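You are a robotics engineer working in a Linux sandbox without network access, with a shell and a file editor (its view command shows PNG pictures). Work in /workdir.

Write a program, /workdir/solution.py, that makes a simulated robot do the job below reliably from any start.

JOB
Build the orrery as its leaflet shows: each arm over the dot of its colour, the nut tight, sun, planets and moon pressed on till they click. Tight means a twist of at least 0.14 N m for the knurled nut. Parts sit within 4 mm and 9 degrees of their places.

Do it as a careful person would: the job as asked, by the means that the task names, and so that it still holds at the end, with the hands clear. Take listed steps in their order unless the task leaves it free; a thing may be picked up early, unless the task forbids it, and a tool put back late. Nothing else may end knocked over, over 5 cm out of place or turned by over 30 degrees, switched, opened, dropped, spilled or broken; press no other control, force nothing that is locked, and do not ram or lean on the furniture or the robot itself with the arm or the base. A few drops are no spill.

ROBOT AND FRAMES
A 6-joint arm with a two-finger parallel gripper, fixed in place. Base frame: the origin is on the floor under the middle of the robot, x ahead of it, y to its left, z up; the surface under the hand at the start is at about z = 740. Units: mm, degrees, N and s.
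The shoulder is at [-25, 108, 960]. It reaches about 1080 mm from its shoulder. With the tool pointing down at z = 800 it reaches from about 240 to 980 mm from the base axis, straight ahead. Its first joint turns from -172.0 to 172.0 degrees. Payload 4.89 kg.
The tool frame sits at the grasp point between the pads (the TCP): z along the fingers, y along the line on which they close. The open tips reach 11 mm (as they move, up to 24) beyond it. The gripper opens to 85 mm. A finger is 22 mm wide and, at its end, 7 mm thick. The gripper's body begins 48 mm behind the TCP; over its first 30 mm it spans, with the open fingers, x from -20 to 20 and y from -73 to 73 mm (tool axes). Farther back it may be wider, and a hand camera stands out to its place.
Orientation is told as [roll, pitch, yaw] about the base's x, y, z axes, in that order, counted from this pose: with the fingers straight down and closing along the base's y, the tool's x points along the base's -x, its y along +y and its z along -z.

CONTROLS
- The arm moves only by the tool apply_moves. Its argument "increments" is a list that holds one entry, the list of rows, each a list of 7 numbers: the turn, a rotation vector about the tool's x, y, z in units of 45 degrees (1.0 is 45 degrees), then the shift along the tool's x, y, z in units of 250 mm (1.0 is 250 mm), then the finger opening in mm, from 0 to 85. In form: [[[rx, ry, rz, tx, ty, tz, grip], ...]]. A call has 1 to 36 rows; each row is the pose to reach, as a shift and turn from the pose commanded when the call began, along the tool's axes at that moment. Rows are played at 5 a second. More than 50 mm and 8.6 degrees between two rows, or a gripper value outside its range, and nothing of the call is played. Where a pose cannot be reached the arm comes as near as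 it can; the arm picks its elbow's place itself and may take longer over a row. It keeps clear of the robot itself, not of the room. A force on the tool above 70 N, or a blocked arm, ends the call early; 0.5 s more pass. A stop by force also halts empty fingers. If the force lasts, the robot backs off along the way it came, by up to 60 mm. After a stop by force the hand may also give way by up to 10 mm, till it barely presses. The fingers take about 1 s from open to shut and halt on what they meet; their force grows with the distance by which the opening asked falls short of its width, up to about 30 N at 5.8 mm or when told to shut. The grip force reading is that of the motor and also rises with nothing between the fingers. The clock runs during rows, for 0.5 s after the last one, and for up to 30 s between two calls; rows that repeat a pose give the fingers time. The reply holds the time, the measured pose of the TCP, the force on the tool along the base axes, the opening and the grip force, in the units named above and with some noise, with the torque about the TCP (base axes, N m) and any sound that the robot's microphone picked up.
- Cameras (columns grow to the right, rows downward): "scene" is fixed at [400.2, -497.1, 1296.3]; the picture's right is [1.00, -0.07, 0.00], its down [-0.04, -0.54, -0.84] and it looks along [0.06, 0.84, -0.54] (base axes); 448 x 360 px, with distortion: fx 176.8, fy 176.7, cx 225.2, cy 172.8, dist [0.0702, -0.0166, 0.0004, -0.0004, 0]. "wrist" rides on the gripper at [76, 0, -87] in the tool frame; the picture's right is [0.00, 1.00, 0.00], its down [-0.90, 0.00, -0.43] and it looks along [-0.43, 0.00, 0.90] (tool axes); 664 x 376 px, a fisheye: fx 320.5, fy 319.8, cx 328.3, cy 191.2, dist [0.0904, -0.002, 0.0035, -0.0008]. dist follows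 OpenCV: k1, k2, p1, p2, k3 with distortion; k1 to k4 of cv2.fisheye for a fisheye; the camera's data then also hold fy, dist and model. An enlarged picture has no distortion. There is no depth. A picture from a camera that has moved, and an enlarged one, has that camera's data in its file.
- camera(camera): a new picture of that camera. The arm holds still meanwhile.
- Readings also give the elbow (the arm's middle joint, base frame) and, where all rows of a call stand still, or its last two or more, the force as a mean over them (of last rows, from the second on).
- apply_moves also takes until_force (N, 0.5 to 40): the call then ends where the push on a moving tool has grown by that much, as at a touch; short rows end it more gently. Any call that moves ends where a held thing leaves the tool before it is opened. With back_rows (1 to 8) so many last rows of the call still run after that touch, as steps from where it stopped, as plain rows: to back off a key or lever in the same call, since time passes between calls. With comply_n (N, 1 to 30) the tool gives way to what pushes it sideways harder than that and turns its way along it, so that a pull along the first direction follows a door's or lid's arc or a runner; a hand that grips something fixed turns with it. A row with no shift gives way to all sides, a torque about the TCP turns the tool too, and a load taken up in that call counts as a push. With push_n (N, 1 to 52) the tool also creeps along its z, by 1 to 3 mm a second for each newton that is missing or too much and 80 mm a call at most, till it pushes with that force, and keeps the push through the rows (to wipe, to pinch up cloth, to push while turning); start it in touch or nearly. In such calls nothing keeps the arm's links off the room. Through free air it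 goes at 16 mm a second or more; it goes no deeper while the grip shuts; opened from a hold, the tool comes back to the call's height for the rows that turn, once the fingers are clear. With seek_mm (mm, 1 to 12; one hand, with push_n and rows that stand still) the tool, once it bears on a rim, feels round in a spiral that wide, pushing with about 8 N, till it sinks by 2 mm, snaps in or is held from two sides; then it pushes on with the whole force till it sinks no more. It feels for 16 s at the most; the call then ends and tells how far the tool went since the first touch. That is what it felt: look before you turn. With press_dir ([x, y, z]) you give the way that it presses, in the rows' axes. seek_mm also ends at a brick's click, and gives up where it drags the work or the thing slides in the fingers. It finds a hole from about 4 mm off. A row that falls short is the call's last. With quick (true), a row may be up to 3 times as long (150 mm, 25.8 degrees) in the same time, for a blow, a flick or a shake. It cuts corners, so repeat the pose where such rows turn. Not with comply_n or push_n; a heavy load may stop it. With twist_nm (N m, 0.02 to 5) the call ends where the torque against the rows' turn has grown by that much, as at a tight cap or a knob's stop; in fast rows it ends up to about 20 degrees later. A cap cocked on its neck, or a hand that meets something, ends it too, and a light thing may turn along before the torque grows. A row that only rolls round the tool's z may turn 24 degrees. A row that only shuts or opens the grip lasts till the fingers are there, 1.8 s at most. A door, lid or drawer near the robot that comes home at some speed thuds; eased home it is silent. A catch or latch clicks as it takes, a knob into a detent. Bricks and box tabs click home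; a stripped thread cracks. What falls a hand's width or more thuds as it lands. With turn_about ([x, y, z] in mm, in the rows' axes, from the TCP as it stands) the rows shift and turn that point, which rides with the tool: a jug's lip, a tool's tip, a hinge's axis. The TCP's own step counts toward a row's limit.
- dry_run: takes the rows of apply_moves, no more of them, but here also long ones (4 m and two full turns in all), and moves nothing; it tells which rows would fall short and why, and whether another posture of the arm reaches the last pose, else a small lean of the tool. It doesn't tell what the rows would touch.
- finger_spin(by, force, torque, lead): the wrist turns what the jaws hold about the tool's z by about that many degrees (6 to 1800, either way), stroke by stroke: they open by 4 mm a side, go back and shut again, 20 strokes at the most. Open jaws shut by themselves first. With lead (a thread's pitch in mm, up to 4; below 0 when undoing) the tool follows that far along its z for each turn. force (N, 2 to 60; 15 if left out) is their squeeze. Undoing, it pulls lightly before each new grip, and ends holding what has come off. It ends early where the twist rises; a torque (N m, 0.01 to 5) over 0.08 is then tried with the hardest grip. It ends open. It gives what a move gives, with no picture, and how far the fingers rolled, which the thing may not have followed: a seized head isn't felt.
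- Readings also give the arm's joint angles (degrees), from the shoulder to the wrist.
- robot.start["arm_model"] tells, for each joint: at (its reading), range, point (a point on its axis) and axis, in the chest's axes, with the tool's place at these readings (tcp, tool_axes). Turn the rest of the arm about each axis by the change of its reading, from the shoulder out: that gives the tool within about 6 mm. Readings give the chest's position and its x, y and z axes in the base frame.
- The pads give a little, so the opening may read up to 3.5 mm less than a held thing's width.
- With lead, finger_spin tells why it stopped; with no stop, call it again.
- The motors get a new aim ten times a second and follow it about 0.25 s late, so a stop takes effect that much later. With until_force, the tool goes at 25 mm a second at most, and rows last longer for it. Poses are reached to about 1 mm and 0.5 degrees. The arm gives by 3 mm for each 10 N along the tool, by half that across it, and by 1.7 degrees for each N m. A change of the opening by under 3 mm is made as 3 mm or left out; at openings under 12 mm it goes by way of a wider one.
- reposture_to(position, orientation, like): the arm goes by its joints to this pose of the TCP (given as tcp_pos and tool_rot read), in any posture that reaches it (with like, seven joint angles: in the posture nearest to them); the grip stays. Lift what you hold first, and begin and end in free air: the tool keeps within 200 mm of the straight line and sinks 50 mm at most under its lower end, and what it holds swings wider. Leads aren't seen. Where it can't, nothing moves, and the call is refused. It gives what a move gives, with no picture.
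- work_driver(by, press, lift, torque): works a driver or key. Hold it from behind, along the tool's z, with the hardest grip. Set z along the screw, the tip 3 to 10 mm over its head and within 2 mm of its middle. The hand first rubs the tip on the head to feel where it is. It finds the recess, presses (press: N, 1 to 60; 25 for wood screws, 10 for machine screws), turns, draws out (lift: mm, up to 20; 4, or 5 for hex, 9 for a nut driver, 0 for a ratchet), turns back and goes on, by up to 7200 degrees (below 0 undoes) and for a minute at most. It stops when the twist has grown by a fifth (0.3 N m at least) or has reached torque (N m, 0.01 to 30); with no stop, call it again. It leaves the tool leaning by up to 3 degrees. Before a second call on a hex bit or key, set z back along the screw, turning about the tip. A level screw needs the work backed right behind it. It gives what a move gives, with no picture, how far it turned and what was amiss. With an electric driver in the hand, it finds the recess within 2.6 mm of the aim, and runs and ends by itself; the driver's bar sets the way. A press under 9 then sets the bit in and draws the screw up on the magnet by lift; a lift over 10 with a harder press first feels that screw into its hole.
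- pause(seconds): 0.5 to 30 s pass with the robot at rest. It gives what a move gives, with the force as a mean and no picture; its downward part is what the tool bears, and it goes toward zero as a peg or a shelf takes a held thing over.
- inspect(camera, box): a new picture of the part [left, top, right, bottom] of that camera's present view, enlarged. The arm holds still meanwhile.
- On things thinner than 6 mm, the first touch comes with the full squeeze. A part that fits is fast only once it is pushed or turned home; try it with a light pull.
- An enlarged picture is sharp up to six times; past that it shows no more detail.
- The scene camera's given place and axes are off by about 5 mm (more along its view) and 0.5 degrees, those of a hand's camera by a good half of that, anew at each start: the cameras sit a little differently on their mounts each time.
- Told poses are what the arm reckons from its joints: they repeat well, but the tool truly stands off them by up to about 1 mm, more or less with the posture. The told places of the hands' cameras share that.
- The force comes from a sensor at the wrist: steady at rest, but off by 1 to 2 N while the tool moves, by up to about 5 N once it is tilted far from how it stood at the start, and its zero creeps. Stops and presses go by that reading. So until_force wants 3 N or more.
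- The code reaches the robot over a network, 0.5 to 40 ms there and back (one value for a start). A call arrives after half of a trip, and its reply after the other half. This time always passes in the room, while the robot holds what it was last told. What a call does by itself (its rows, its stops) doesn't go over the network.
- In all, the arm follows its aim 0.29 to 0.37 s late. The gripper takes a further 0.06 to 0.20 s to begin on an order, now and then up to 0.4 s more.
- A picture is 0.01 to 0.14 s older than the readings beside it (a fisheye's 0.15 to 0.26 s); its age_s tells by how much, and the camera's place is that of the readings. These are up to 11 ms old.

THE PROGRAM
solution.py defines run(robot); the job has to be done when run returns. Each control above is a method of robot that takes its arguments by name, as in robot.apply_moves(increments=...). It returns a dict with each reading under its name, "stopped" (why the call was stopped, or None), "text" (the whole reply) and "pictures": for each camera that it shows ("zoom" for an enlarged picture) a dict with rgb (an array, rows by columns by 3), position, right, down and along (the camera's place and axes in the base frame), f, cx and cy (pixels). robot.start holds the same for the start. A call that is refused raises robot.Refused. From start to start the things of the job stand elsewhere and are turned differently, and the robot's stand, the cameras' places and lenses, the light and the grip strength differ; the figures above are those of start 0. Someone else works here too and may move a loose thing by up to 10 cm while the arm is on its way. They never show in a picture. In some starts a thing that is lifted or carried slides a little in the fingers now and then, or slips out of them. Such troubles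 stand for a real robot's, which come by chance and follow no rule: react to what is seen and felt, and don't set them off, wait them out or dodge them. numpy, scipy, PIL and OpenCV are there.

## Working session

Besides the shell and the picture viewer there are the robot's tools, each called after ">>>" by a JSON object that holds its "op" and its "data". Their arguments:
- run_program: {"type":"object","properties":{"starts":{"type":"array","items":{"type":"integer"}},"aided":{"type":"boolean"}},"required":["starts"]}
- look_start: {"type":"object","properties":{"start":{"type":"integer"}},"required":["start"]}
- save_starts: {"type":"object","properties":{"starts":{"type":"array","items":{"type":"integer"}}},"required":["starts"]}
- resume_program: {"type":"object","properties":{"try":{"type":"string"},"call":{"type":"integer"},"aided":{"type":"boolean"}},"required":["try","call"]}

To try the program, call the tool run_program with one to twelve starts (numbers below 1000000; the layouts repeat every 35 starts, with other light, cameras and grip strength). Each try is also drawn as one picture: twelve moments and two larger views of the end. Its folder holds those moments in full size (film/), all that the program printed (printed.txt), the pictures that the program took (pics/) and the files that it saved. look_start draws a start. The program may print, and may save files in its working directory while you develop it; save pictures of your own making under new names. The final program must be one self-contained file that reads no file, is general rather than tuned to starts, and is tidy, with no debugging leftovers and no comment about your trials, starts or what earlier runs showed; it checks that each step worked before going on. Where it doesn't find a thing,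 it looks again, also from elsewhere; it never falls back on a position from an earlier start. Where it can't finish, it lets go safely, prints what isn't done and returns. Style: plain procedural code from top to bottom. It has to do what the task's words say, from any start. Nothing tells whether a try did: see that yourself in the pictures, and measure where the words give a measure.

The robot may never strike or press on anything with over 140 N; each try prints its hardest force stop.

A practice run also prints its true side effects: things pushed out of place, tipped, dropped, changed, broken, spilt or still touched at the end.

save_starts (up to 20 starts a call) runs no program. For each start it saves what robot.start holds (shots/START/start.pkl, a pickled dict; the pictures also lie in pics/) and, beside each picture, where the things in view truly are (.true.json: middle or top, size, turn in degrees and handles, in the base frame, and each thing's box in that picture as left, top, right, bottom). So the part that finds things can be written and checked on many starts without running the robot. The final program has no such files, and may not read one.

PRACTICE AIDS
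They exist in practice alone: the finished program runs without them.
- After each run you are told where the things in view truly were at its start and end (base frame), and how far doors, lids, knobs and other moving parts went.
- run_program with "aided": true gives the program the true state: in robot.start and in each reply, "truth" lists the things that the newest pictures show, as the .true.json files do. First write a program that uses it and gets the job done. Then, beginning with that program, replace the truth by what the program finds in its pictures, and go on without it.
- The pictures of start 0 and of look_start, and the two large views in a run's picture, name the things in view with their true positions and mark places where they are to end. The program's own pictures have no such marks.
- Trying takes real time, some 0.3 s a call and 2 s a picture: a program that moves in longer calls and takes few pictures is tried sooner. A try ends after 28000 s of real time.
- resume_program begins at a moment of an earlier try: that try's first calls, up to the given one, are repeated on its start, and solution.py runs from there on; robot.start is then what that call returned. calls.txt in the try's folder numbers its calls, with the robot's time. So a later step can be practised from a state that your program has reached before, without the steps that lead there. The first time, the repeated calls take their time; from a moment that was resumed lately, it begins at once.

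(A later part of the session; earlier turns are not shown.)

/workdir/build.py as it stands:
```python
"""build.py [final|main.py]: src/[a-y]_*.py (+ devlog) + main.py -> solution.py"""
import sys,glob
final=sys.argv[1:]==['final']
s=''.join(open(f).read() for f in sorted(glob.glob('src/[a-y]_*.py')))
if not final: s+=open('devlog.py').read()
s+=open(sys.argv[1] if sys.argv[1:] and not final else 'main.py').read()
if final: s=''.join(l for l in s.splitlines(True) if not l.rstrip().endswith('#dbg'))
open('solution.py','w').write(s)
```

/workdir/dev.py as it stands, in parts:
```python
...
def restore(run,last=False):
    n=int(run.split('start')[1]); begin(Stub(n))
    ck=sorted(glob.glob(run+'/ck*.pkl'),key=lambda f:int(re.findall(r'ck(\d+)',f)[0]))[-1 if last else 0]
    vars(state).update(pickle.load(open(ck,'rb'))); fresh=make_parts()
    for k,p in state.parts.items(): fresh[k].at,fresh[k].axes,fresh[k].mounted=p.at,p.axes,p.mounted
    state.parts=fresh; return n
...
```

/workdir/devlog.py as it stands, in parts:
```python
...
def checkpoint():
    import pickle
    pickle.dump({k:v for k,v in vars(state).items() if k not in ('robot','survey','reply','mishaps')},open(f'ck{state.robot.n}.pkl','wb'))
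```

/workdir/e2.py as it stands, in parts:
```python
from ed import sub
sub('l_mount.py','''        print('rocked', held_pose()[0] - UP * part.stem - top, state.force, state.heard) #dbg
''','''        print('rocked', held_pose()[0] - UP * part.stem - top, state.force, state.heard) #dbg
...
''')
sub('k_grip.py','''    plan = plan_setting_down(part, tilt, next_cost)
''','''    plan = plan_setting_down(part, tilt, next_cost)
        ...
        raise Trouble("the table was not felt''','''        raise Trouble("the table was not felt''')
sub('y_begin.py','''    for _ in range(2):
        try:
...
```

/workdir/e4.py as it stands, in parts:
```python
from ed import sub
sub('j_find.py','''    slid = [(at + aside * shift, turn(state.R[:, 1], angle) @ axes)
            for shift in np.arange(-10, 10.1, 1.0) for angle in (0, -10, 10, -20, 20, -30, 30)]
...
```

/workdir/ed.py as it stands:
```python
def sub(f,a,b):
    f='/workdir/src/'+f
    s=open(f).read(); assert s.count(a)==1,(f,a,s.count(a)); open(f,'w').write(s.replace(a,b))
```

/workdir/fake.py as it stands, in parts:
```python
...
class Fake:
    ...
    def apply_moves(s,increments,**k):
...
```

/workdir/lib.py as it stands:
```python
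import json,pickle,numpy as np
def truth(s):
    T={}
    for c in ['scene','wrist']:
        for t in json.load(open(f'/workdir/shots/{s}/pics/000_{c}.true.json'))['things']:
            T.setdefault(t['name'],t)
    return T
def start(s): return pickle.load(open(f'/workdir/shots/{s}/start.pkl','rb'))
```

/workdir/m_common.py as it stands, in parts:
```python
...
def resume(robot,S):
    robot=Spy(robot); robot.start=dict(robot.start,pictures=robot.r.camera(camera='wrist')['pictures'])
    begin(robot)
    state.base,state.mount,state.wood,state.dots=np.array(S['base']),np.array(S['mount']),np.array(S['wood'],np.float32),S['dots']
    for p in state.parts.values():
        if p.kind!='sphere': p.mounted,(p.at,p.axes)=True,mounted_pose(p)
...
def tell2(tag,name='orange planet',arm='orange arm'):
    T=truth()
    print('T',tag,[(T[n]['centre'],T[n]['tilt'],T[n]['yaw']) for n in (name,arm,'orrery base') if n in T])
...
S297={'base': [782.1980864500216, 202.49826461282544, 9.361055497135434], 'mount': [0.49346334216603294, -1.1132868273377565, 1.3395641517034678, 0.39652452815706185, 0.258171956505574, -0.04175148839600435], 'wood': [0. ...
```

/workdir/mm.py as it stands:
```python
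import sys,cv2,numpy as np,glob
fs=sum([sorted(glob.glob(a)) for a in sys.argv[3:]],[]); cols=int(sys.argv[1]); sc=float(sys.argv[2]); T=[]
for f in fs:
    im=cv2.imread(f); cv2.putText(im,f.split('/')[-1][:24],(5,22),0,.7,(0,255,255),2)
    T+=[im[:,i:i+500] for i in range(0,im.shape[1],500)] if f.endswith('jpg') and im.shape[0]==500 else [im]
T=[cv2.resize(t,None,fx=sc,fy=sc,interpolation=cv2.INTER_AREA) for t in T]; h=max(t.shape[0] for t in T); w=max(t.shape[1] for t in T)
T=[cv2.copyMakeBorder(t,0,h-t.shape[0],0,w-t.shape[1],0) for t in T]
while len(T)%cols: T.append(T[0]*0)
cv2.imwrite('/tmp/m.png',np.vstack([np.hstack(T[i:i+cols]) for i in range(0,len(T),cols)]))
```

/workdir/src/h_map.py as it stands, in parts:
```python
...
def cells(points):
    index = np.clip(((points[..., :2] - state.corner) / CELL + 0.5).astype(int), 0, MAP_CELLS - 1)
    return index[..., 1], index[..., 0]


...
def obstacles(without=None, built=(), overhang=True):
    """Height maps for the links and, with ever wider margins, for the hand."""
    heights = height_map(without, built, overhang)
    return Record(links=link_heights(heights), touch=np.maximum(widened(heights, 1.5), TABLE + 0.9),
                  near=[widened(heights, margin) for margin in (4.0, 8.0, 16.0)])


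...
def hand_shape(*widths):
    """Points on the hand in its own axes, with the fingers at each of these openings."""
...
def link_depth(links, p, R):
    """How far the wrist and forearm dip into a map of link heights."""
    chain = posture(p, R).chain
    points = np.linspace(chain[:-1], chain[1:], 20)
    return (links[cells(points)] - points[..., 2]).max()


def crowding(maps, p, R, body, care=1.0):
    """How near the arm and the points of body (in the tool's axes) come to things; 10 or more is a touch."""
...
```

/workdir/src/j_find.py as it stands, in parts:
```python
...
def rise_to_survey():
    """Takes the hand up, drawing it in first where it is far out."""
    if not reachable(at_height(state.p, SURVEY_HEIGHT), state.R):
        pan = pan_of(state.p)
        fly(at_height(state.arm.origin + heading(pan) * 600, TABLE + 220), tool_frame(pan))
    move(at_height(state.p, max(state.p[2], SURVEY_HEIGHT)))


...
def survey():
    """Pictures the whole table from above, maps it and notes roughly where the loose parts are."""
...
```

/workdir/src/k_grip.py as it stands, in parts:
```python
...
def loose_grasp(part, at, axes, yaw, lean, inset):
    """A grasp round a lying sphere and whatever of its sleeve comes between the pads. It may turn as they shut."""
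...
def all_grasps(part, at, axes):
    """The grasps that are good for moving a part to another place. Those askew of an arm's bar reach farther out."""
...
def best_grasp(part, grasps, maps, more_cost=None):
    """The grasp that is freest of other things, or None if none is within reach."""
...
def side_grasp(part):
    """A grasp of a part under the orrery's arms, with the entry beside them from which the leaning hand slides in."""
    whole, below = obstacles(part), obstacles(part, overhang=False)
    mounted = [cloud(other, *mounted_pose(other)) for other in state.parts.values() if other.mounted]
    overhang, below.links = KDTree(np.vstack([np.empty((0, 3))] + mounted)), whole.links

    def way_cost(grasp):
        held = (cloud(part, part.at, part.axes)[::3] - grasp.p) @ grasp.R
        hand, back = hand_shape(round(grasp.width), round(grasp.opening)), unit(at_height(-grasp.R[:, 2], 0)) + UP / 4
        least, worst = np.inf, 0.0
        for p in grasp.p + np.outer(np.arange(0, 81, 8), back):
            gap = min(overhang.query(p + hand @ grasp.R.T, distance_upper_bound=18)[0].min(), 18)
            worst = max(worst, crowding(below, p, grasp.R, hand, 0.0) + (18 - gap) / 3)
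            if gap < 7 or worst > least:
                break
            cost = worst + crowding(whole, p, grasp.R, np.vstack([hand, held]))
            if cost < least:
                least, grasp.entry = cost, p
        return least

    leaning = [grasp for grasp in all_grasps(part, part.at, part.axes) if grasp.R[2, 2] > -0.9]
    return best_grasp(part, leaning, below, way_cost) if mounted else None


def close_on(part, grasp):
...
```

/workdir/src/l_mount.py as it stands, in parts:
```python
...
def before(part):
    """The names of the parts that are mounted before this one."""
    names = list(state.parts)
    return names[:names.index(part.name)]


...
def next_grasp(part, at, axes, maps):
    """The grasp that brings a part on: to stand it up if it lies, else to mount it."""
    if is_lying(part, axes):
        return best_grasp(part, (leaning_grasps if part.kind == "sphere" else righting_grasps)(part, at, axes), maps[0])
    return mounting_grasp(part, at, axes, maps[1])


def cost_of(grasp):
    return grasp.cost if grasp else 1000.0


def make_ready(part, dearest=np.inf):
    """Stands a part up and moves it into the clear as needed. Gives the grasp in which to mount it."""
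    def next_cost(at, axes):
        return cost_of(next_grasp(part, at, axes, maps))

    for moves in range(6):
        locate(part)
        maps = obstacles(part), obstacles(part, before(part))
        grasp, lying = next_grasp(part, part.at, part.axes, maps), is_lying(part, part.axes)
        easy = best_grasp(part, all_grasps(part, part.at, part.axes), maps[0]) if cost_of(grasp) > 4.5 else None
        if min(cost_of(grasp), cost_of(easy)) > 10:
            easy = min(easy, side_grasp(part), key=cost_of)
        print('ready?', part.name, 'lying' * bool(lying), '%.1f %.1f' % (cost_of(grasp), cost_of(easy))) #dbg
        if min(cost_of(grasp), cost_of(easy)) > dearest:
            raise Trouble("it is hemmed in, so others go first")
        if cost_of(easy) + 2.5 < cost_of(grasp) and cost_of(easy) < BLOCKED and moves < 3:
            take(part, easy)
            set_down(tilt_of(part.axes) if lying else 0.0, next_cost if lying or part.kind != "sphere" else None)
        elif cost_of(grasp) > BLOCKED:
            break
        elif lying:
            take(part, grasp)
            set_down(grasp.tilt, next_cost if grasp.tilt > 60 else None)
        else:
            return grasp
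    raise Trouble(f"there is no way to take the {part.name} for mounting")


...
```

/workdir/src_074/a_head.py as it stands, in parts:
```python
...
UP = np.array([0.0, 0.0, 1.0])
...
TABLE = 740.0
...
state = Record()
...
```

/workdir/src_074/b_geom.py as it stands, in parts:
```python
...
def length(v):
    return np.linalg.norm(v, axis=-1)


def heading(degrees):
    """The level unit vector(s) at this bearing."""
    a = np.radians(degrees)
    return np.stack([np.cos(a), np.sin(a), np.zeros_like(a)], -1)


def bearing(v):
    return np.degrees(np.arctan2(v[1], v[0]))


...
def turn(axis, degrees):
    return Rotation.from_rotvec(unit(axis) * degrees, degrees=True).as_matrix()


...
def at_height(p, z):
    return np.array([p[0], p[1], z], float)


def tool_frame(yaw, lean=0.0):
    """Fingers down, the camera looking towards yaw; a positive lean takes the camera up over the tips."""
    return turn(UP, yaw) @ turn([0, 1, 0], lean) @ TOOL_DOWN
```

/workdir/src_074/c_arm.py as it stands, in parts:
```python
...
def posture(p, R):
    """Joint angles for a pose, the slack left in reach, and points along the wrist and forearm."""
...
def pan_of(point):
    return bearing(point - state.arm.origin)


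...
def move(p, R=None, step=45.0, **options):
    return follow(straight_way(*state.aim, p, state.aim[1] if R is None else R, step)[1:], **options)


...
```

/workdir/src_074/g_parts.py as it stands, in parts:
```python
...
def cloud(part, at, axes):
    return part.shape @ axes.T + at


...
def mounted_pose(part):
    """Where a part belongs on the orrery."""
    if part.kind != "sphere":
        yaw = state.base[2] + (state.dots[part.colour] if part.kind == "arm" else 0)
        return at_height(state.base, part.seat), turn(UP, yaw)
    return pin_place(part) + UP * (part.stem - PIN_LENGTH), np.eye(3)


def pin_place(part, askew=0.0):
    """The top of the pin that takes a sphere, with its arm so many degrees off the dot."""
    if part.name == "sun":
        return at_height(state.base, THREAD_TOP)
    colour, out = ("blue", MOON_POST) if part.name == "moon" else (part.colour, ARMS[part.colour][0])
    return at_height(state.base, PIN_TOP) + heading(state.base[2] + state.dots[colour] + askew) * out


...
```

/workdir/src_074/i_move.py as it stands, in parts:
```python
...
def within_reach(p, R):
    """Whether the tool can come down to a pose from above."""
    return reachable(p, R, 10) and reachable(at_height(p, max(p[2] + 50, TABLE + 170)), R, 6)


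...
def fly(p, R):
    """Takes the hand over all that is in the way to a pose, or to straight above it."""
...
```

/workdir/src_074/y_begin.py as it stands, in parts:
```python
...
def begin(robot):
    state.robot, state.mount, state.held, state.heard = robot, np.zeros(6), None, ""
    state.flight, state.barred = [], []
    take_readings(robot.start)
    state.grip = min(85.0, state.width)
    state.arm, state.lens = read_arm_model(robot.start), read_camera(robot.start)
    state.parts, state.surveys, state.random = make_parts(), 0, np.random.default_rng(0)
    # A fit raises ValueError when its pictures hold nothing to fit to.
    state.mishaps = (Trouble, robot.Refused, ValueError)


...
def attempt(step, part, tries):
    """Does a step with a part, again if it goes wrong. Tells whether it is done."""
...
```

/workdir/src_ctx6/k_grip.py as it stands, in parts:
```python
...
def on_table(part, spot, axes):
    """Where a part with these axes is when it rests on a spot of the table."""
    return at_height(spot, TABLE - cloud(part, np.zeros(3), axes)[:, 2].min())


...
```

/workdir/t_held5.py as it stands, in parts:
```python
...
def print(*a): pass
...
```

```bash
cd /workdir && PYTHONPATH=. python3 - <<'E'
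from ed import sub
sub('l_mount.py', "if min(cost_of(grasp), cost_of(easy)) > 10:", 'if min(cost_of(grasp), cost_of(easy)) > 10 and state.parts["purple arm"].mounted:')
sub('k_grip.py', "KDTree(np.vstack([np.empty((0, 3))] + mounted))", "KDTree(np.vstack(mounted))")
sub('k_grip.py', "below, way_cost) if mounted else None", "below, way_cost)")
E
cat > t_side.py <<'E'
exec(open("dev.py").read())
restore('runs/073_start259'); rng=np.random.default_rng(int(sys.argv[2])); name=sys.argv[1]
part=state.parts[name]
for n in before(part):
    p=state.parts[n]; p.mounted,(p.at,p.axes)=True,mounted_pose(p)
print('base',state.base)
for k in range(int(sys.argv[3])):
    r,a=rng.uniform(92,160),rng.uniform(0,360)
    spot=at_height(state.base,TABLE)+heading(a+state.base[2])*r
    axes=turn(UP,rng.uniform(0,360))@turn([0,1,0],90-np.degrees(np.arcsin((part.radius-part.sleeve)/part.stem)))
    part.at,part.axes=on_table(part,spot,axes),axes
    c=cloud(part,part.at,part.axes)
    if state.clutter[cells(c)].max()>0 or length(c[:,:2]-state.base[:2]).min()<78: continue
    maps=obstacles(part),obstacles(part,before(part)); t=time.time()
    g=next_grasp(part,part.at,part.axes,maps); e=best_grasp(part,all_grasps(part,part.at,part.axes),maps[0]); t1=time.time()
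    s=side_grasp(part) if min(cost_of(g),cost_of(e))>10 else None
    print('r %3.0f a %3.0f  direct %6.1f easy %6.1f side %6.1f'%(r,a,cost_of(g),cost_of(e),cost_of(s)), 'out %.0f lean %.0f'%(length(s.entry-s.p),np.degrees(np.arcsin(s.R[2,0]))) if s else '', '%.1fs %.1fs'%(t1-t,time.time()-t1),flush=True)
E
export OMP_NUM_THREADS=1; (timeout 400 python3 t_side.py moon 1 60 > /tmp/a.txt 2>&1 &  timeout 400 python3 t_side.py 'orange planet' 2 60 > /tmp/b.txt 2>&1; wait); cat /tmp/a.txt /tmp/b.txt
```

```text
base [644.09 356.57  14.65]
r 127 a 342  direct 1000.0 easy   20.8 side   30.0 out 58 lean -30 0.2s 0.4s
r 157 a 112  direct    1.4 easy    0.0 side 1000.0  0.3s 0.0s
r 148 a 147  direct    0.7 easy    0.6 side 1000.0  0.2s 0.0s
r  94 a 271  direct 1000.0 easy   22.9 side   34.2 out 82 lean 45 0.2s 0.8s
r 114 a 284  direct  240.2 easy    7.7 side 1000.0  0.2s 0.0s
r 123 a  48  direct  427.8 easy   29.4 side 1000.0  0.2s 0.5s
r 106 a  94  direct  212.7 easy    3.1 side 1000.0  0.2s 0.0s
r 111 a 175  direct  303.7 easy   44.6 side    2.2 out 41 lean -42 0.2s 0.2s
r 157 a 261  direct   85.1 easy    0.0 side 1000.0  0.2s 0.0s
r 111 a  58  direct 1000.0 easy   34.2 side 1000.0  0.2s 0.7s
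r 127 a  42  direct  597.0 easy   11.4 side 1000.0  0.2s 0.4s
r 145 a 221  direct   40.8 easy    0.4 side 1000.0  0.2s 0.0s
r  95 a 190  direct  200.7 easy   74.8 side   39.9 out 66 lean -42 0.2s 0.8s
r  96 a 231  direct   24.0 easy   21.1 side   33.3 out 8 lean -30 0.2s 0.8s
r 132 a  94  direct   69.7 easy    0.5 side 1000.0  0.2s 0.0s
r 127 a 184  direct   31.5 easy   11.2 side    2.1 out 33 lean -42 0.2s 0.2s
r 102 a 295  direct  104.3 easy   58.8 side   36.6 out 58 lean 45 0.2s 0.5s
r 146 a  69  direct  254.3 easy   22.3 side    5.2 out 66 lean 45 0.2s 0.3s
r 105 a  29  direct  158.1 easy   19.3 side 1000.0  0.2s 0.5s
r 111 a   3  direct  315.2 easy   93.0 side   75.3 out 8 lean -42 0.2s 0.5s
r 107 a 230  direct   24.8 easy    3.2 side 1000.0  0.2s 0.0s
r 158 a  54  direct  383.4 easy   44.3 side 1000.0  0.2s 0.4s
r 153 a 152  direct 1000.0 easy    1.7 side 1000.0  0.2s 0.0s
r  94 a 242  direct   30.2 easy   23.3 side   36.6 out 8 lean -30 0.2s 0.9s
r 148 a 319  direct  265.0 easy   23.6 side  206.4 out 66 lean 30 0.2s 0.4s
r 109 a 277  direct  139.2 easy    3.3 side 1000.0  0.2s 0.0s
r 149 a  23  direct   47.0 easy   12.8 side 1000.0  0.2s 0.4s
r 103 a 135  direct    4.0 easy    5.6 side 1000.0  0.2s 0.0s
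r 139 a  64  direct   64.0 easy   76.1 side 1000.0  0.2s 0.5s
r  99 a 228  direct   55.6 easy   10.2 side   25.6 out 0 lean -30 0.2s 0.8s
r 141 a 235  direct   29.2 easy    6.8 side 1000.0  0.2s 0.0s
r 151 a 228  direct   79.2 easy    2.1 side 1000.0  0.2s 0.0s
r 115 a 196  direct  214.8 easy    4.2 side 1000.0  0.2s 0.0s
r 160 a  88  direct   18.7 easy    1.5 side 1000.0  0.2s 0.0s
r  97 a  93  direct  248.1 easy   18.3 side   29.2 out 16 lean 45 0.2s 1.0s
r 139 a  46  direct  195.5 easy   19.9 side 1000.0  0.2s 0.4s
r 121 a 239  direct   17.5 easy    4.2 side 1000.0  0.2s 0.0s
r 132 a 302  direct  239.5 easy  158.7 side  257.4 out 74 lean -42 0.2s 0.5s
r 117 a 161  direct    1.7 easy    2.4 side 1000.0  0.2s 0.0s
r  99 a  73  direct   52.7 easy   33.9 side   45.5 out 41 lean 45 0.2s 0.7s
r 113 a 113  direct 1000.0 easy    3.6 side 1000.0  0.2s 0.0s
r 158 a 279  direct    1.5 easy    1.0 side 1000.0  0.2s 0.0s
r 144 a 215  direct   22.8 easy    0.4 side 1000.0  0.2s 0.0s
r 139 a 180  direct  177.8 easy    3.4 side 1000.0  0.2s 0.0s
r 125 a  77  direct 1000.0 easy    7.0 side 1000.0  0.2s 0.0s
r 126 a 283  direct  206.5 easy    5.4 side 1000.0  0.2s 0.0s
r 144 a 189  direct  152.0 easy    1.3 side 1000.0  0.2s 0.0s
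r 158 a 145  direct    2.5 easy    0.0 side 1000.0  0.2s 0.0s
r 150 a  45  direct  350.4 easy   22.7 side   99.3 out 0 lean -30 0.2s 0.3s
r 105 a 141  direct   19.6 easy    5.8 side 1000.0  0.2s 0.0s
r 149 a 140  direct   63.0 easy    0.0 side 1000.0  0.2s 0.0s
r 135 a 250  direct 1000.0 easy    2.4 side 1000.0  0.2s 0.0s
r 113 a 142  direct  193.5 easy    1.3 side 1000.0  0.3s 0.0s
r 106 a 356  direct  176.4 easy   88.3 side   20.7 out 82 lean -42 0.2s 0.3s
r 116 a 231  direct   31.3 easy    2.9 side 1000.0  0.2s 0.0s
r 118 a 181  direct  287.9 easy   42.5 side    1.7 out 33 lean -42 0.2s 0.2s
r 126 a 350  direct  178.8 easy   21.8 side    8.2 out 8 lean -30 0.2s 0.2s
base [644.09 356.57  14.65]
r 110 a 107  direct   94.5 easy    1.2 side 1000.0  0.3s 0.0s
r 105 a  20  direct   25.9 easy   22.2 side 1000.0  0.2s 0.6s
r 137 a 202  direct   54.9 easy    0.8 side 1000.0  0.2s 0.0s
r 121 a 241  direct   24.7 easy    4.0 side 1000.0  0.2s 0.0s
r 135 a 348  direct   76.9 easy    4.7 side 1000.0  0.2s 0.0s
r 119 a  67  direct  159.7 easy   40.3 side 1000.0  0.2s 0.6s
r 127 a 321  direct  111.3 easy   21.9 side  204.8 out 58 lean 30 0.2s 0.5s
r 114 a 333  direct  116.6 easy   22.7 side   36.0 out 58 lean -30 0.2s 0.3s
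r 139 a  39  direct 1000.0 easy    8.4 side 1000.0  0.2s 0.0s
r 106 a 318  direct  132.4 easy   36.5 side 1000.0  0.2s 0.6s
r 150 a 232  direct   26.3 easy    4.9 side 1000.0  0.2s 0.0s
r 127 a 214  direct    1.7 easy    2.4 side 1000.0  0.2s 0.0s
r 122 a 321  direct  147.4 easy   23.6 side  153.3 out 49 lean 30 0.2s 0.5s
r 148 a 179  direct    3.4 easy    2.4 side 1000.0  0.2s 0.0s
r 115 a 188  direct  107.1 easy    7.6 side 1000.0  0.2s 0.0s
r  99 a  14  direct  308.8 easy   38.0 side 1000.0  0.2s 0.6s
r 123 a 323  direct   86.5 easy   22.2 side  127.0 out 49 lean 30 0.2s 0.4s
r 118 a 351  direct  319.5 easy   10.3 side   31.4 out 82 lean -42 0.2s 0.4s
r 144 a 147  direct    2.3 easy    1.1 side 1000.0  0.2s 0.0s
r 104 a  65  direct  145.5 easy   28.1 side 1000.0  0.2s 0.6s
r 100 a   7  direct  283.5 easy   86.5 side 1000.0  0.2s 0.7s
r 134 a 181  direct  167.5 easy    4.3 side 1000.0  0.2s 0.0s
r 143 a 207  direct    0.0 easy    0.4 side 1000.0  0.2s 0.0s
r 126 a 347  direct  181.2 easy   19.2 side    8.1 out 49 lean -30 0.2s 0.2s
r 139 a 200  direct   66.1 easy    1.2 side 1000.0  0.2s 0.0s
r 112 a 334  direct   39.7 easy   22.8 side   42.6 out 66 lean -30 0.2s 0.4s
r  93 a 107  direct  145.3 easy   10.3 side    9.7 out 25 lean -42 0.2s 0.2s
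r 148 a  40  direct 1000.0 easy   19.5 side 1000.0  0.2s 0.4s
r 159 a 161  direct    0.0 easy    0.4 side 1000.0  0.2s 0.0s
r 128 a   2  direct 1000.0 easy   39.5 side   32.4 out 82 lean -42 0.2s 0.4s
r 106 a 159  direct   21.1 easy   10.1 side    5.0 out 33 lean -42 0.3s 0.2s
r 134 a 103  direct   33.5 easy    0.0 side 1000.0  0.2s 0.0s
r 157 a  21  direct 1000.0 easy   28.3 side 1000.0  0.2s 0.4s
r 130 a 277  direct   56.6 easy    1.9 side 1000.0  0.2s 0.0s
r 105 a 164  direct  214.0 easy   26.7 side    6.1 out 33 lean -42 0.2s 0.3s
r  96 a 352  direct  281.8 easy   77.0 side   40.4 out 82 lean -42 0.2s 0.4s
r  98 a  92  direct  102.6 easy   19.8 side   30.9 out 25 lean 45 0.2s 0.8s
r 118 a 161  direct   77.9 easy    2.6 side 1000.0  0.3s 0.0s
r 148 a 197  direct    0.4 easy    0.8 side 1000.0  0.3s 0.0s
r 120 a 351  direct  304.6 easy    7.1 side 1000.0  0.2s 0.0s
r 158 a  16  direct   63.3 easy   28.1 side  150.5 out 8 lean 30 0.2s 0.4s
r 130 a 257  direct   21.2 easy    0.4 side 1000.0  0.2s 0.0s
r 129 a 104  direct    0.8 easy    0.8 side 1000.0  0.2s 0.0s
r 106 a  93  direct   23.8 easy    4.3 side 1000.0  0.2s 0.0s
r 148 a  42  direct 1000.0 easy   21.2 side 1000.0  0.2s 0.5s
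r 156 a  88  direct    1.9 easy    0.4 side 1000.0  0.2s 0.0s
r 116 a 251  direct   38.9 easy    1.7 side 1000.0  0.3s 0.0s
r 124 a 212  direct    1.5 easy    1.1 side 1000.0  0.3s 0.0s
r 102 a 141  direct 1000.0 easy    4.3 side 1000.0  0.2s 0.0s
r 157 a 256  direct   35.4 easy    3.5 side 1000.0  0.3s 0.0s
r 158 a  96  direct    0.0 easy    0.0 side 1000.0  0.2s 0.0s
r 121 a 106  direct   63.4 easy    0.9 side 1000.0  0.2s 0.0s
r 157 a  55  direct   95.6 easy   25.0 side 1000.0  0.2s 0.4s
r 138 a 178  direct  120.6 easy    3.2 side 1000.0  0.2s 0.0s
```

```bash
cd /workdir && cat > t_side2.py <<'E'
exec(open("dev.py").read())
restore('runs/073_start259'); part=state.parts['moon']
for n in before(part):
    p=state.parts[n]; p.mounted,(p.at,p.axes)=True,mounted_pose(p)
r,a,yw=map(float,sys.argv[1:4]); print(state.arm.ranges)
spot=at_height(state.base,TABLE)+heading(a+state.base[2])*r
axes=turn(UP,yw)@turn([0,1,0],90); part.at,part.axes=on_table(part,spot,axes),axes
whole, below = obstacles(part), obstacles(part, overhang=False)
T=KDTree(np.vstack([cloud(o,*mounted_pose(o)) for o in state.parts.values() if o.mounted]))
for lean in (-30,-42,-48,45,58,68):
  for yaw in range(0,360,30):
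    g=loose_grasp(part,part.at,part.axes,yaw,lean,11); hand=hand_shape(round(g.width),round(g.width+8)); P=g.p+hand@g.R.T
    d=T.query(P)[0]
    print(lean,yaw,'from %4.0f'%bearing(-g.R[:,2]),'reach',int(within_reach(g.p,g.R)),posture(g.p,g.R).joints.round(),'gap %.1f'%d.min(),hand[d.argmin()].round(),'below %.1f'%crowding(below,g.p,g.R,hand),'links %.0f'%link_depth(whole.links,g.p,g.R),'minz %.1f'%(P[:,2].min()-TABLE))
E
python3 t_side2.py 139 60 20
```

```text
[[-170.  170.]
 [ -95.  112.]
 [   2.  164.]
 [ -66.  273.]
 [-170.  170.]
 [-175.  175.]]
-30 0 from -180 reach 1 [ 34.  51.  87. 164. 106.  30.] gap 0.2 [-14.  -6. -22.] below 0.4 links 10 minz 1.3
-30 30 from -150 reach 1 [ 28.  50.  92. 172.  89.  -1.] gap 0.2 [  0. -12. -26.] below 0.0 links 16 minz 1.3
-30 60 from -120 reach 1 [ 23.  49.  91. 165.  73. -33.] gap 0.3 [ -7.  -8. -26.] below 0.4 links 8 minz 1.4
-30 90 from  -90 reach 1 [ 20.  50.  85. 146.  62. -67.] gap 0.5 [103.  17. -99.] below 0.7 links -0 minz 1.6
-30 120 from  -60 reach 1 [  19.   54.   71.  118.   61. -102.] gap 0.3 [ 13.  27. -38.] below 0.4 links -29 minz 1.5
-30 150 from  -30 reach 1 [  21.   62.   51.   93.   67. -133.] gap 0.1 [ -7.  31. -26.] below 0.4 links -44 minz 1.5
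-30 180 from   -0 reach 0 [  25.   73.   27.   72.   78. -158.] gap 0.4 [-14.  12. -17.] below 86.0 links 5 minz 1.4
-30 210 from   30 reach 0 [ 29.  85.   0.  55.  91. 179.] gap 0.3 [-20.   6. -14.] below 18.5 links -14 minz 1.3
-30 240 from   60 reach 0 [ 33.  79.  14.  66. 103. 156.] gap 0.5 [ -7.   8. -26.] below 0.0 links -77 minz 1.5
-30 270 from   90 reach 1 [ 36.  67.  40.  88. 114. 130.] gap 0.4 [-14.  17. -17.] below 0.0 links -66 minz 1.6
-30 300 from  120 reach 1 [ 38.  59.  61. 116. 120.  99.] gap 0.3 [-14.  10. -17.] below 15.6 links -23 minz 1.5
-30 330 from  150 reach 1 [ 37.  54.  77. 144. 117.  64.] gap 0.2 [-20. -27. -14.] below 0.0 links 9 minz 1.5
-42 0 from -180 reach 1 [ 36.  54.  91. 181. 113.  28.] gap 0.5 [-20.  11. -14.] below 0.4 links 56 minz 1.3
-42 30 from -150 reach 1 [ 28.  53.  97. 192.  89.  -1.] gap 0.4 [ -7. -26. -26.] below 1.4 links 52 minz 1.3
-42 60 from -120 reach 1 [ 21.  52.  97. 183.  65. -31.] gap 0.3 [  23.  -36. -149.] below 16.7 links 54 minz 1.4
-42 90 from  -90 reach 1 [ 16.  52.  89. 155.  50. -68.] gap 0.4 [  29.   31. -154.] below 18.8 links 32 minz 1.5
-42 120 from  -60 reach 1 [  16.   56.   70.  114.   50. -109.] gap 0.3 [ -3.  20. -28.] below 1.5 links -15 minz 1.5
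-42 150 from  -30 reach 1 [  19.   68.   39.   77.   60. -140.] gap 0.7 [-14.  26. -18.] below 1.6 links -21 minz 1.5
-42 180 from   -0 reach 0 [  23.   87.    0.   47.   75. -162.] gap 0.4 [-20.  -6. -14.] below 700.1 links 70 minz 1.4
-42 210 from   30 reach 0 [ 29.  86.   0.  45.  91. 179.] gap 0.4 [-20. -12. -14.] below 397.2 links 56 minz 1.3
-42 240 from   60 reach 0 [ 34.  87.   0.  48. 107. 160.] gap 0.6 [-13.   8. -20.] below 0.0 links -33 minz 1.5
-42 270 from   90 reach 0 [ 39.  79.  18.  68. 122. 137.] gap 0.6 [-20.  10. -14.] below 0.0 links -46 minz 1.5
-42 300 from  120 reach 1 [ 41.  63.  57. 110. 131. 104.] gap 0.5 [-20.   9. -14.] below 22.0 links -34 minz 1.5
-42 330 from  150 reach 1 [ 40.  57.  78. 152. 129.  64.] gap 0.5 [-20.   9. -14.] below 0.0 links 28 minz 1.5
-48 0 from -180 reach 1 [ 37.  57.  91. 190. 116.  27.] gap 0.3 [-20. -18. -14.] below 0.4 links 71 minz 1.3
-48 30 from -150 reach 1 [ 28.  55.  99. 202.  89.  -1.] gap 0.3 [-20. -10. -14.] below 1.5 links 53 minz 1.3
-48 60 from -120 reach 1 [ 20.  54.  98. 193.  61. -30.] gap 0.2 [  21.  -37. -132.] below 26.0 links 69 minz 1.4
-48 90 from  -90 reach 1 [ 15.  53.  90. 159.  44. -69.] gap 0.3 [   4.   43. -166.] below 27.8 links 48 minz 1.5
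-48 120 from  -60 reach 1 [  15.   57.   69.  110.   44. -112.] gap 0.6 [ 22.  64. -61.] below 14.7 links -6 minz 1.5
-48 150 from  -30 reach 1 [  18.   73.   32.   68.   57. -144.] gap 0.2 [-20.  15. -14.] below 30.4 links 16 minz 1.5
-48 180 from   -0 reach 0 [  23.   87.    0.   42.   73. -164.] gap 0.9 [-20.  -6. -20.] below 1310.2 links 100 minz 1.4
-48 210 from   30 reach 0 [ 29.  87.   0.  39.  91. 179.] gap 0.5 [-20.   6. -14.] below 1187.8 links 100 minz 1.3
-48 240 from   60 reach 0 [ 35.  88.   0.  42. 108. 163.] gap 0.2 [-20.   8. -20.] below 0.0 links -25 minz 1.4
-48 270 from   90 reach 0 [ 40.  88.   0.  53. 125. 141.] gap 0.4 [-20.  10. -20.] below 0.0 links -28 minz 1.5
-48 300 from  120 reach 1 [ 42.  65.  54. 106. 137. 108.] gap 0.7 [-20.   9. -20.] below 27.1 links -56 minz 1.5
-48 330 from  150 reach 1 [ 42.  59.  78. 156. 135.  64.] gap 0.7 [-20.  13. -14.] below 0.0 links 26 minz 1.5
45 0 from   -0 reach 0 [23. 87.  0. 44. 74. 17.] gap 0.6 [ 20.  12. -14.] below 906.9 links 85 minz 1.4
45 30 from   30 reach 0 [29. 87.  0. 42. 91. -1.] gap 0.1 [ 20.  -6. -14.] below 775.5 links 81 minz 1.3
45 60 from   60 reach 0 [ 35.  87.   0.  45. 108. -19.] gap 0.7 [ 20.  -8. -20.] below 0.0 links -29 minz 1.5
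45 90 from   90 reach 0 [ 39.  86.   3.  57. 123. -41.] gap 0.5 [ 20. -10. -14.] below 0.0 links -28 minz 1.5
45 120 from  120 reach 1 [ 42.  64.  56. 108. 134. -74.] gap 0.6 [ 20. -15. -20.] below 14.6 links -48 minz 1.5
45 150 from  150 reach 1 [  41.   58.   78.  154.  132. -116.] gap 0.8 [ 20.  -9. -20.] below 0.0 links 29 minz 1.5
45 180 from  180 reach 1 [  36.   55.   91.  185.  115. -153.] gap 0.2 [ 20.  17. -14.] below 0.4 links 57 minz 1.3
45 210 from -150 reach 0 [ 28.  54.  98. 197.  89. 179.] gap 0.3 [  7.  22. -32.] below 0.4 links 55 minz 1.3
45 240 from -120 reach 1 [ 20.  53.  98. 188.  63. 149.] gap 0.3 [-22.  25. -61.] below 15.7 links 58 minz 1.4
45 270 from  -90 reach 1 [ 16.  52.  89. 157.  47. 111.] gap 0.4 [ -9. -13. -48.] below 15.8 links 39 minz 1.5
45 300 from  -60 reach 1 [ 15.  57.  69. 112.  47.  70.] gap 0.2 [ 13.  -9. -20.] below 1.4 links -15 minz 1.5
45 330 from  -30 reach 1 [18. 70. 36. 73. 58. 38.] gap 0.3 [  -3.  -43. -154.] below 1.7 links -2 minz 1.5
58 0 from   -0 reach 0 [22. 89.  0. 33. 71. 12.] gap 4.3 [ 20.   6. -14.] below 2828.1 links 153 minz 1.3
58 30 from   30 reach 0 [29. 89.  0. 31. 91. -1.] gap 3.8 [ 20.   6. -14.] below 2950.3 links 160 minz 1.3
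58 60 from   60 reach 0 [ 35.  89.   0.  34. 111. -14.] gap 3.4 [ 20.  -8. -14.] below 14.6 links 11 minz 1.4
58 90 from   90 reach 0 [ 41.  90.   0.  43. 130. -31.] gap 2.9 [ 20. -10. -14.] below 0.4 links -14 minz 1.5
58 120 from  120 reach 1 [ 44.  69.  49.  97. 145. -65.] gap 3.4 [ 20.  -9. -14.] below 20.6 links -90 minz 1.4
58 150 from  150 reach 1 [  44.   63.   77.  164.  145. -119.] gap 4.4 [ 20.  -9. -14.] below 0.1 links 1 minz 1.4
58 180 from  180 reach 1 [  38.   62.   91.  204.  122. -157.] gap 3.4 [ 20.  28. -14.] below 22.2 links 108 minz 1.3
58 210 from -150 reach 0 [ 28.  60.  99. 217.  88. 179.] gap 0.1 [ 14.  30. -28.] below 4.7 links 16 minz 1.3
58 240 from -120 reach 1 [ 18.  59.  99. 208.  55. 154.] gap 0.3 [ 20.  14. -26.] below 261.7 links 94 minz 1.4
58 270 from  -90 reach 1 [ 12.  57.  91. 167.  34. 112.] gap 0.4 [ -42.  -11. -109.] below 43.8 links 73 minz 1.5
58 300 from  -60 reach 1 [ 13.  60.  67. 101.  36.  59.] gap 0.4 [ 14. -22. -28.] below 34.4 links 36 minz 1.4
58 330 from  -30 reach 0 [16. 85.  9. 47. 52. 29.] gap 0.6 [   4.  -43. -120.] below 359.6 links 56 minz 1.4
68 0 from   -0 reach 0 [22. 91.  0. 25. 70.  9.] gap 11.9 [ 20.   6. -14.] below 4683.3 links 199 minz -5.9
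68 30 from   30 reach 0 [29. 91.  0. 23. 91. -0.] gap 11.2 [ 20.   6. -14.] below 4612.4 links 201 minz -5.9
68 60 from   60 reach 0 [ 36.  91.   0.  25. 112.  -9.] gap 10.7 [ 20.  -8. -14.] below 651.6 links 76 minz -5.9
68 90 from   90 reach 0 [ 42.  91.   0.  33. 134. -23.] gap 10.5 [ 20. -10. -14.] below 15.2 links -15 minz -5.9
68 120 from  120 reach 1 [ 46.  74.  42.  82. 153. -53.] gap 10.9 [ 20.  -9. -14.] below 32.2 links -49 minz -5.9
68 150 from  150 reach 1 [  45.   69.   73.  175.  154. -125.] gap 12.1 [ 20.  -9. -14.] below 328.8 links 53 minz -5.9
68 180 from  180 reach 1 [  40.   68.   87.  218.  126. -163.] gap 10.7 [ 20.  28. -14.] below 463.8 links 124 minz -5.9
68 210 from -150 reach 0 [ 28.  66.  98. 231.  88. 179.] gap 0.2 [  9.  62. -55.] below 226.5 links 43 minz -5.9
68 240 from -120 reach 1 [ 16.  65.  97. 223.  50. 160.] gap 0.1 [ 20.  20. -39.] below 1116.0 links 123 minz -5.9
68 270 from  -90 reach 1 [ 10.  62.  90. 176.  24. 116.] gap 0.2 [  1. -19. -86.] below 503.2 links 73 minz -5.9
68 300 from  -60 reach 1 [11. 64. 62. 87. 29. 47.] gap 0.6 [  28.  -33. -114.] below 367.5 links 64 minz -5.9
68 330 from  -30 reach 0 [15. 91.  0. 31. 49. 21.] gap 4.8 [  23.  -36. -120.] below 1167.2 links 102 minz -5.9
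```

```bash
cd /workdir && PYTHONPATH=. python3 - <<'E'
from ed import sub
sub('k_grip.py', """    leaning = [grasp for grasp in all_grasps(part, part.at, part.axes) if grasp.R[2, 2] > -0.9]
""", """    leaning = [grasp for grasp in all_grasps(part, part.at, part.axes) if grasp.R[2, 2] > -0.9]
    if part.kind == "sphere":
        leaning += [loose_grasp(part, part.at, part.axes, yaw, lean, 11) for yaw in range(0, 360, 10) for lean in (53, 60)]
""")
sub('k_grip.py', "if gap < 7 or", "if gap < 4 or")
E
sed -i 's/^    print(.r %3.0f/    if min(cost_of(g),cost_of(e))>10: print('"'"'r %3.0f/' t_side.py
export OMP_NUM_THREADS=1; (timeout 400 python3 t_side.py moon 1 60 > /tmp/a.txt 2>&1 &  timeout 400 python3 t_side.py 'orange planet' 2 60 > /tmp/b.txt 2>&1; wait); cat /tmp/a.txt /tmp/b.txt
```

```text
base [644.09 356.57  14.65]
r 127 a 342  direct 1000.0 easy   20.8 side   30.0 out 58 lean -30 0.3s 0.5s
r  94 a 271  direct 1000.0 easy   22.9 side   32.3 out 66 lean 53 0.2s 1.1s
r 123 a  48  direct  427.8 easy   29.4 side 1000.0  0.3s 0.8s
r 111 a 175  direct  303.7 easy   44.6 side    2.2 out 41 lean -42 0.3s 0.3s
r 111 a  58  direct 1000.0 easy   34.2 side 1371.1 out 58 lean 60 0.2s 1.0s
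r 127 a  42  direct  597.0 easy   11.4 side 1000.0  0.2s 0.7s
r  95 a 190  direct  200.7 easy   74.8 side   29.7 out 66 lean 60 0.3s 0.6s
r  96 a 231  direct   24.0 easy   21.1 side   33.3 out 8 lean -30 0.2s 1.1s
r 127 a 184  direct   31.5 easy   11.2 side    2.1 out 33 lean -42 0.2s 0.3s
r 102 a 295  direct  104.3 easy   58.8 side   14.9 out 41 lean 45 0.3s 0.3s
r 146 a  69  direct  254.3 easy   22.3 side    5.2 out 66 lean 45 0.2s 0.4s
r 105 a  29  direct  158.1 easy   19.3 side 1000.0  0.2s 0.8s
r 111 a   3  direct  315.2 easy   93.0 side   14.2 out 49 lean -42 0.2s 0.4s
r 158 a  54  direct  383.4 easy   44.3 side   66.2 out 58 lean 60 0.2s 0.4s
r  94 a 242  direct   30.2 easy   23.3 side   36.6 out 8 lean -30 0.3s 1.3s
r 148 a 319  direct  265.0 easy   23.6 side  206.4 out 66 lean 30 0.2s 0.5s
r 149 a  23  direct   47.0 easy   12.8 side    5.4 out 82 lean 60 0.2s 0.2s
r 139 a  64  direct   64.0 easy   76.1 side    5.6 out 41 lean 53 0.2s 0.4s
r  99 a 228  direct   55.6 easy   10.2 side   25.6 out 0 lean -30 0.2s 1.0s
r  97 a  93  direct  248.1 easy   18.3 side    5.1 out 16 lean 60 0.2s 0.3s
r 139 a  46  direct  195.5 easy   19.9 side   62.4 out 0 lean -30 0.2s 0.4s
r 132 a 302  direct  239.5 easy  158.7 side  149.9 out 66 lean 53 0.3s 0.6s
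r  99 a  73  direct   52.7 easy   33.9 side   33.7 out 33 lean 60 0.3s 0.9s
r 150 a  45  direct  350.4 easy   22.7 side   99.3 out 0 lean -30 0.2s 0.4s
r 106 a 356  direct  176.4 easy   88.3 side   20.7 out 82 lean -42 0.2s 0.5s
r 118 a 181  direct  287.9 easy   42.5 side    1.7 out 33 lean -42 0.3s 0.3s
r 126 a 350  direct  178.8 easy   21.8 side    8.2 out 8 lean -30 0.2s 0.3s
base [644.09 356.57  14.65]
r 105 a  20  direct   25.9 easy   22.2 side 1000.0  0.2s 1.0s
r 119 a  67  direct  159.7 easy   40.3 side    6.5 out 41 lean 53 0.2s 0.5s
r 127 a 321  direct  111.3 easy   21.9 side  204.8 out 58 lean 30 0.2s 0.7s
r 114 a 333  direct  116.6 easy   22.7 side   36.0 out 58 lean -30 0.2s 0.4s
r 106 a 318  direct  132.4 easy   36.5 side  290.0 out 82 lean 60 0.2s 0.8s
r 122 a 321  direct  147.4 easy   23.6 side  153.3 out 49 lean 30 0.2s 0.7s
r  99 a  14  direct  308.8 easy   38.0 side   61.8 out 8 lean -30 0.2s 0.7s
r 123 a 323  direct   86.5 easy   22.2 side  127.0 out 49 lean 30 0.2s 0.5s
r 118 a 351  direct  319.5 easy   10.3 side   15.2 out 8 lean -30 0.2s 0.3s
r 104 a  65  direct  145.5 easy   28.1 side   44.7 out 58 lean 53 0.3s 0.6s
r 100 a   7  direct  283.5 easy   86.5 side   70.0 out 82 lean 60 0.2s 0.7s
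r 126 a 347  direct  181.2 easy   19.2 side    8.1 out 49 lean -30 0.2s 0.3s
r 112 a 334  direct   39.7 easy   22.8 side   42.6 out 66 lean -30 0.2s 0.4s
r  93 a 107  direct  145.3 easy   10.3 side    9.7 out 25 lean -42 0.2s 0.2s
r 148 a  40  direct 1000.0 easy   19.5 side 1000.0  0.2s 0.7s
r 128 a   2  direct 1000.0 easy   39.5 side   32.4 out 82 lean -42 0.2s 0.5s
r 106 a 159  direct   21.1 easy   10.1 side    5.0 out 33 lean -42 0.3s 0.3s
r 157 a  21  direct 1000.0 easy   28.3 side   34.7 out 82 lean 60 0.2s 0.3s
r 105 a 164  direct  214.0 easy   26.7 side    5.3 out 33 lean 53 0.3s 0.3s
r  96 a 352  direct  281.8 easy   77.0 side   40.4 out 82 lean -42 0.2s 0.5s
r  98 a  92  direct  102.6 easy   19.8 side    8.1 out 16 lean 60 0.2s 0.3s
r 158 a  16  direct   63.3 easy   28.1 side   11.8 out 66 lean 53 0.2s 0.3s
r 148 a  42  direct 1000.0 easy   21.2 side 1000.0  0.2s 0.7s
r 157 a  55  direct   95.6 easy   25.0 side   66.7 out 58 lean 60 0.2s 0.4s
```

```bash
cd /workdir && cat > m_moon2.py <<'E'
def run(robot):
    r=robot.apply_moves(increments=[[[0,0,0,0,0,0,23.9]]*2])
    robot.start.update({k:v for k,v in r.items() if k!='pictures'})
    resume(robot,S297); P=state.parts; part=P['moon']; t=lambda s: tell2(s,'white moon','purple arm')
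    for n in ('black planet','green planet'): P[n].mounted,(P[n].at,P[n].axes)=True,mounted_pose(P[n])
    move(state.p+UP*40); t('dropped'); survey(); checkpoint()
    part.at,part.fell=at_height(pin_place(part),TABLE),True
    for i in range(3):
        ok=attempt(mount_sphere,part,1); t('after')
        if ok: break
E
cat m_common.py m_moon2.py > /tmp/mm.py; python3 build.py /tmp/mm.py
```

```text
(no output)
```

>>> {"op": "resume_program", "data": {"try": "074_start297", "call": 520, "aided": true}}

```text
start 297: the program crashed; ended at 1415 s after 4 calls; force stops 0; side effects: none; picture: runs/076_start297/film.png
truly, at the start (base frame, mm): orrery base middle [782.0, 202.0, 812.0], turned -51.0 degrees; gear wheel middle [769.0, 20.0, 745.0], turned 159.0 degrees; purple arm middle [734.0, 374.0, 786.0], turned 44.0 degrees; orange arm middle [633.0, 376.0, 780.0], turned 55.0 degrees; red arm middle [558.0, 428.0, 774.0], turned 62.0 degrees; blue arm middle [613.0, 143.0, 768.0], turned 144.0 degrees; green arm middle [851.0, 399.0, 762.0], turned 38.0 degrees; black arm middle [620.0, 251.0, 756.0], turned -161.0 degrees; purple planet middle [1060.0, 178.0, 755.0], turned -15.0 degrees; orange planet middle [905.0, 140.0, 753.0], turned -43.0 degrees; red planet middle [719.0, 43.0, 747.0], turned -105.0 degrees; blue planet middle [1051.0, 26.0, 749.0], turned 147.0 degrees; white moon middle [836.0, 72.0, 746.0], turned 146.0 degrees; green planet middle [874.0, 297.0, 748.0], turned -145.0 degrees; black planet middle [975.0, 269.0, 746.0], turned 35.0 degrees; knurled nut middle [928.0, 284.0, 746.0], turned 138.0 degrees
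truly, at the end (base frame, mm): orrery base middle [782.0, 202.0, 812.0], turned -51.0 degrees; gear wheel middle [782.0, 202.0, 785.0], turned 66.0 degrees; purple arm middle [807.0, 267.0, 835.0], turned 69.0 degrees; orange arm middle [820.0, 155.0, 842.0], turned -51.0 degrees; red arm middle [733.0, 194.0, 849.0], turned -171.0 degrees; blue arm middle [836.0, 211.0, 853.0], turned 9.0 degrees; green arm middle [761.0, 228.0, 860.0], turned 129.0 degrees; black arm middle [772.0, 179.0, 866.0], turned -113.0 degrees; purple planet middle [865.0, -75.0, 755.0], turned -55.0 degrees; orange planet middle [661.0, 46.0, 759.0], turned 57.0 degrees; red planet middle [698.0, -3.0, 753.0], turned 154.0 degrees; blue planet middle [903.0, -136.0, 755.0], turned 169.0 degrees; white moon middle [839.0, 328.0, 746.0], turned 19.0 degrees; green planet middle [739.0, 255.0, 887.0], turned 115.0 degrees; black planet middle [761.0, 154.0, 885.0], turned 149.0 degrees; knurled nut middle [782.0, 202.0, 869.0], turned 31.0 degrees
2 T dropped [([839.0, 328.0, 746.0], 87, 19.0), ([807.0, 267.0, 835.0], 1, 69.0), ([782.0, 202.0, 812.0], 0, -51.0)]
Traceback (most recent call last):
  File "solution.py", line 2471, in run
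    move(state.p+UP*40); t('dropped'); survey(); checkpoint()
                                       ~~~~~~^^
  File "solution.py", line 1509, in survey
    rise_to_survey()
    ~~~~~~~~~~~~~~^^
  File "solution.py", line 1419, in rise_to_survey
    fly(at_height(state.arm.origin + heading(pan) * 600, TABLE + 220), tool_frame(pan))
    ~~~^^^^^^^^^^^^^^^^^^^^^^^^^^^^^^^^^^^^^^^^^^^^^^^^^^^^^^^^^^^^^^^^^^^^^^^^^^^^^^^^
  File "solution.py", line 1365, in fly
    heights, body = cruising_heights(), hand_shape(round(state.width), round(state.width if state.held else state.grip))
                    ~~~~~~~~~~~~~~~~^^
  File "solution.py", line 1331, in cruising_heights
    floor = np.full(state.clutter.shape, TABLE + 105, np.float32)
                    ^^^^^^^^^^^^^
AttributeError: 'types.SimpleNamespace' object has no attribute 'clutter'
```

```bash
cd /workdir && cut -c1-200 runs/076_start297/log.txt
```

```text
2 T dropped [([839.0, 328.0, 746.0], 87, 19.0), ([807.0, 267.0, 835.0], 1, 69.0), ([782.0, 202.0, 812.0], 0, -51.0)]
```

```bash
cd /workdir && PYTHONPATH=. python3 - <<'E'
from ed import sub
sub('j_find.py', """        pan = pan_of(state.p)
        fly(at_height(state.arm.origin + heading(pan) * 600, TABLE + 220), tool_frame(pan))""", """        pan, go = pan_of(state.p), fly if state.clutter is not None else move
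        go(at_height(state.arm.origin + heading(pan) * 600, TABLE + 220), tool_frame(pan))""")
sub('y_begin.py', "state.flight, state.barred = [], []", "state.flight, state.barred, state.clutter = [], [], None")
E
python3 build.py /tmp/mm.py
```

```text
(no output)
```

>>> {"op": "resume_program", "data": {"try": "074_start297", "call": 520, "aided": true}}

```text
start 297: the program ran to its end; ended at 1509 s after 66 calls; force stops 0; side effects: none; picture: runs/077_start297/film.png
truly, at the start (base frame, mm): orrery base middle [782.0, 202.0, 812.0], turned -51.0 degrees; gear wheel middle [769.0, 20.0, 745.0], turned 159.0 degrees; purple arm middle [734.0, 374.0, 786.0], turned 44.0 degrees; orange arm middle [633.0, 376.0, 780.0], turned 55.0 degrees; red arm middle [558.0, 428.0, 774.0], turned 62.0 degrees; blue arm middle [613.0, 143.0, 768.0], turned 144.0 degrees; green arm middle [851.0, 399.0, 762.0], turned 38.0 degrees; black arm middle [620.0, 251.0, 756.0], turned -161.0 degrees; purple planet middle [1060.0, 178.0, 755.0], turned -15.0 degrees; orange planet middle [905.0, 140.0, 753.0], turned -43.0 degrees; red planet middle [719.0, 43.0, 747.0], turned -105.0 degrees; blue planet middle [1051.0, 26.0, 749.0], turned 147.0 degrees; white moon middle [836.0, 72.0, 746.0], turned 146.0 degrees; green planet middle [874.0, 297.0, 748.0], turned -145.0 degrees; black planet middle [975.0, 269.0, 746.0], turned 35.0 degrees; knurled nut middle [928.0, 284.0, 746.0], turned 138.0 degrees
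truly, at the end (base frame, mm): orrery base middle [782.0, 202.0, 812.0], turned -51.0 degrees; gear wheel middle [782.0, 202.0, 785.0], turned 66.0 degrees; purple arm middle [807.0, 267.0, 835.0], turned 69.0 degrees; orange arm middle [820.0, 155.0, 842.0], turned -51.0 degrees; red arm middle [733.0, 194.0, 849.0], turned -171.0 degrees; blue arm middle [836.0, 211.0, 853.0], turned 9.0 degrees; green arm middle [761.0, 228.0, 860.0], turned 129.0 degrees; black arm middle [772.0, 179.0, 866.0], turned -113.0 degrees; purple planet middle [865.0, -75.0, 755.0], turned -55.0 degrees; orange planet middle [661.0, 46.0, 759.0], turned 57.0 degrees; red planet middle [698.0, -3.0, 753.0], turned 154.0 degrees; blue planet middle [903.0, -136.0, 755.0], turned 169.0 degrees; white moon middle [839.0, 328.0, 746.0], turned 19.0 degrees; green planet middle [739.0, 255.0, 887.0], turned 115.0 degrees; black planet middle [761.0, 154.0, 885.0], turned 149.0 degrees; knurled nut middle [782.0, 202.0, 869.0], turned 31.0 degrees
2 T dropped [([839.0, 328.0, 746.0], 87, 19.0), ([807.0, 267.0, 835.0], 1, 69.0), ([782.0, 202.0, 812.0], 0, -51.0)]
53 Moon: there is no way to take the moon for mounting.
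54 T after [([839.0, 328.0, 746.0], 87, 19.0), ([807.0, 267.0, 835.0], 1, 69.0), ([782.0, 202.0, 812.0], 0, -51.0)]
58 Moon: there is no way to take the moon for mounting.
59 T after [([839.0, 328.0, 746.0], 87, 19.0), ([807.0, 267.0, 835.0], 1, 69.0), ([782.0, 202.0, 812.0], 0, -51.0)]
63 Moon: there is no way to take the moon for mounting.
64 T after [([839.0, 328.0, 746.0], 87, 19.0), ([807.0, 267.0, 835.0], 1, 69.0), ([782.0, 202.0, 812.0], 0, -51.0)]
```

```bash
cd /workdir && cut -c1-200 runs/077_start297/log.txt
```

```text
2 T dropped [([839.0, 328.0, 746.0], 87, 19.0), ([807.0, 267.0, 835.0], 1, 69.0), ([782.0, 202.0, 812.0], 0, -51.0)]
34 survey moon [842.2 326.5 745.4]
34 survey blue planet [ 904.2 -133.5  760.5]
34 survey red planet [700.2  -1.5 758.2]
34 survey orange planet [664.2  46.5 764.5]
34 survey purple planet [866.2 -73.5 760.9]
34 survey sun [808.2 -47.5 767.2]
41 see moon 0.40 [848.4 207.9 751.5] 98.44
41 see moon not there [896.7 221.4 740. ]
53 see moon 0.81 [840.1 323.6 745.5] 86.32
53 ready? moon lying 179.0 95.6
53 Moon: there is no way to take the moon for mounting.
54 T after [([839.0, 328.0, 746.0], 87, 19.0), ([807.0, 267.0, 835.0], 1, 69.0), ([782.0, 202.0, 812.0], 0, -51.0)]
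58 see moon 0.74 [839.9 323.7 745.4] 83.41
58 ready? moon lying 178.2 96.6
58 Moon: there is no way to take the moon for mounting.
59 T after [([839.0, 328.0, 746.0], 87, 19.0), ([807.0, 267.0, 835.0], 1, 69.0), ([782.0, 202.0, 812.0], 0, -51.0)]
63 see moon 0.71 [840.1 323.9 745. ] 98.21
63 ready? moon lying 325.6 97.0
63 Moon: there is no way to take the moon for mounting.
64 T after [([839.0, 328.0, 746.0], 87, 19.0), ([807.0, 267.0, 835.0], 1, 69.0), ([782.0, 202.0, 812.0], 0, -51.0)]
```

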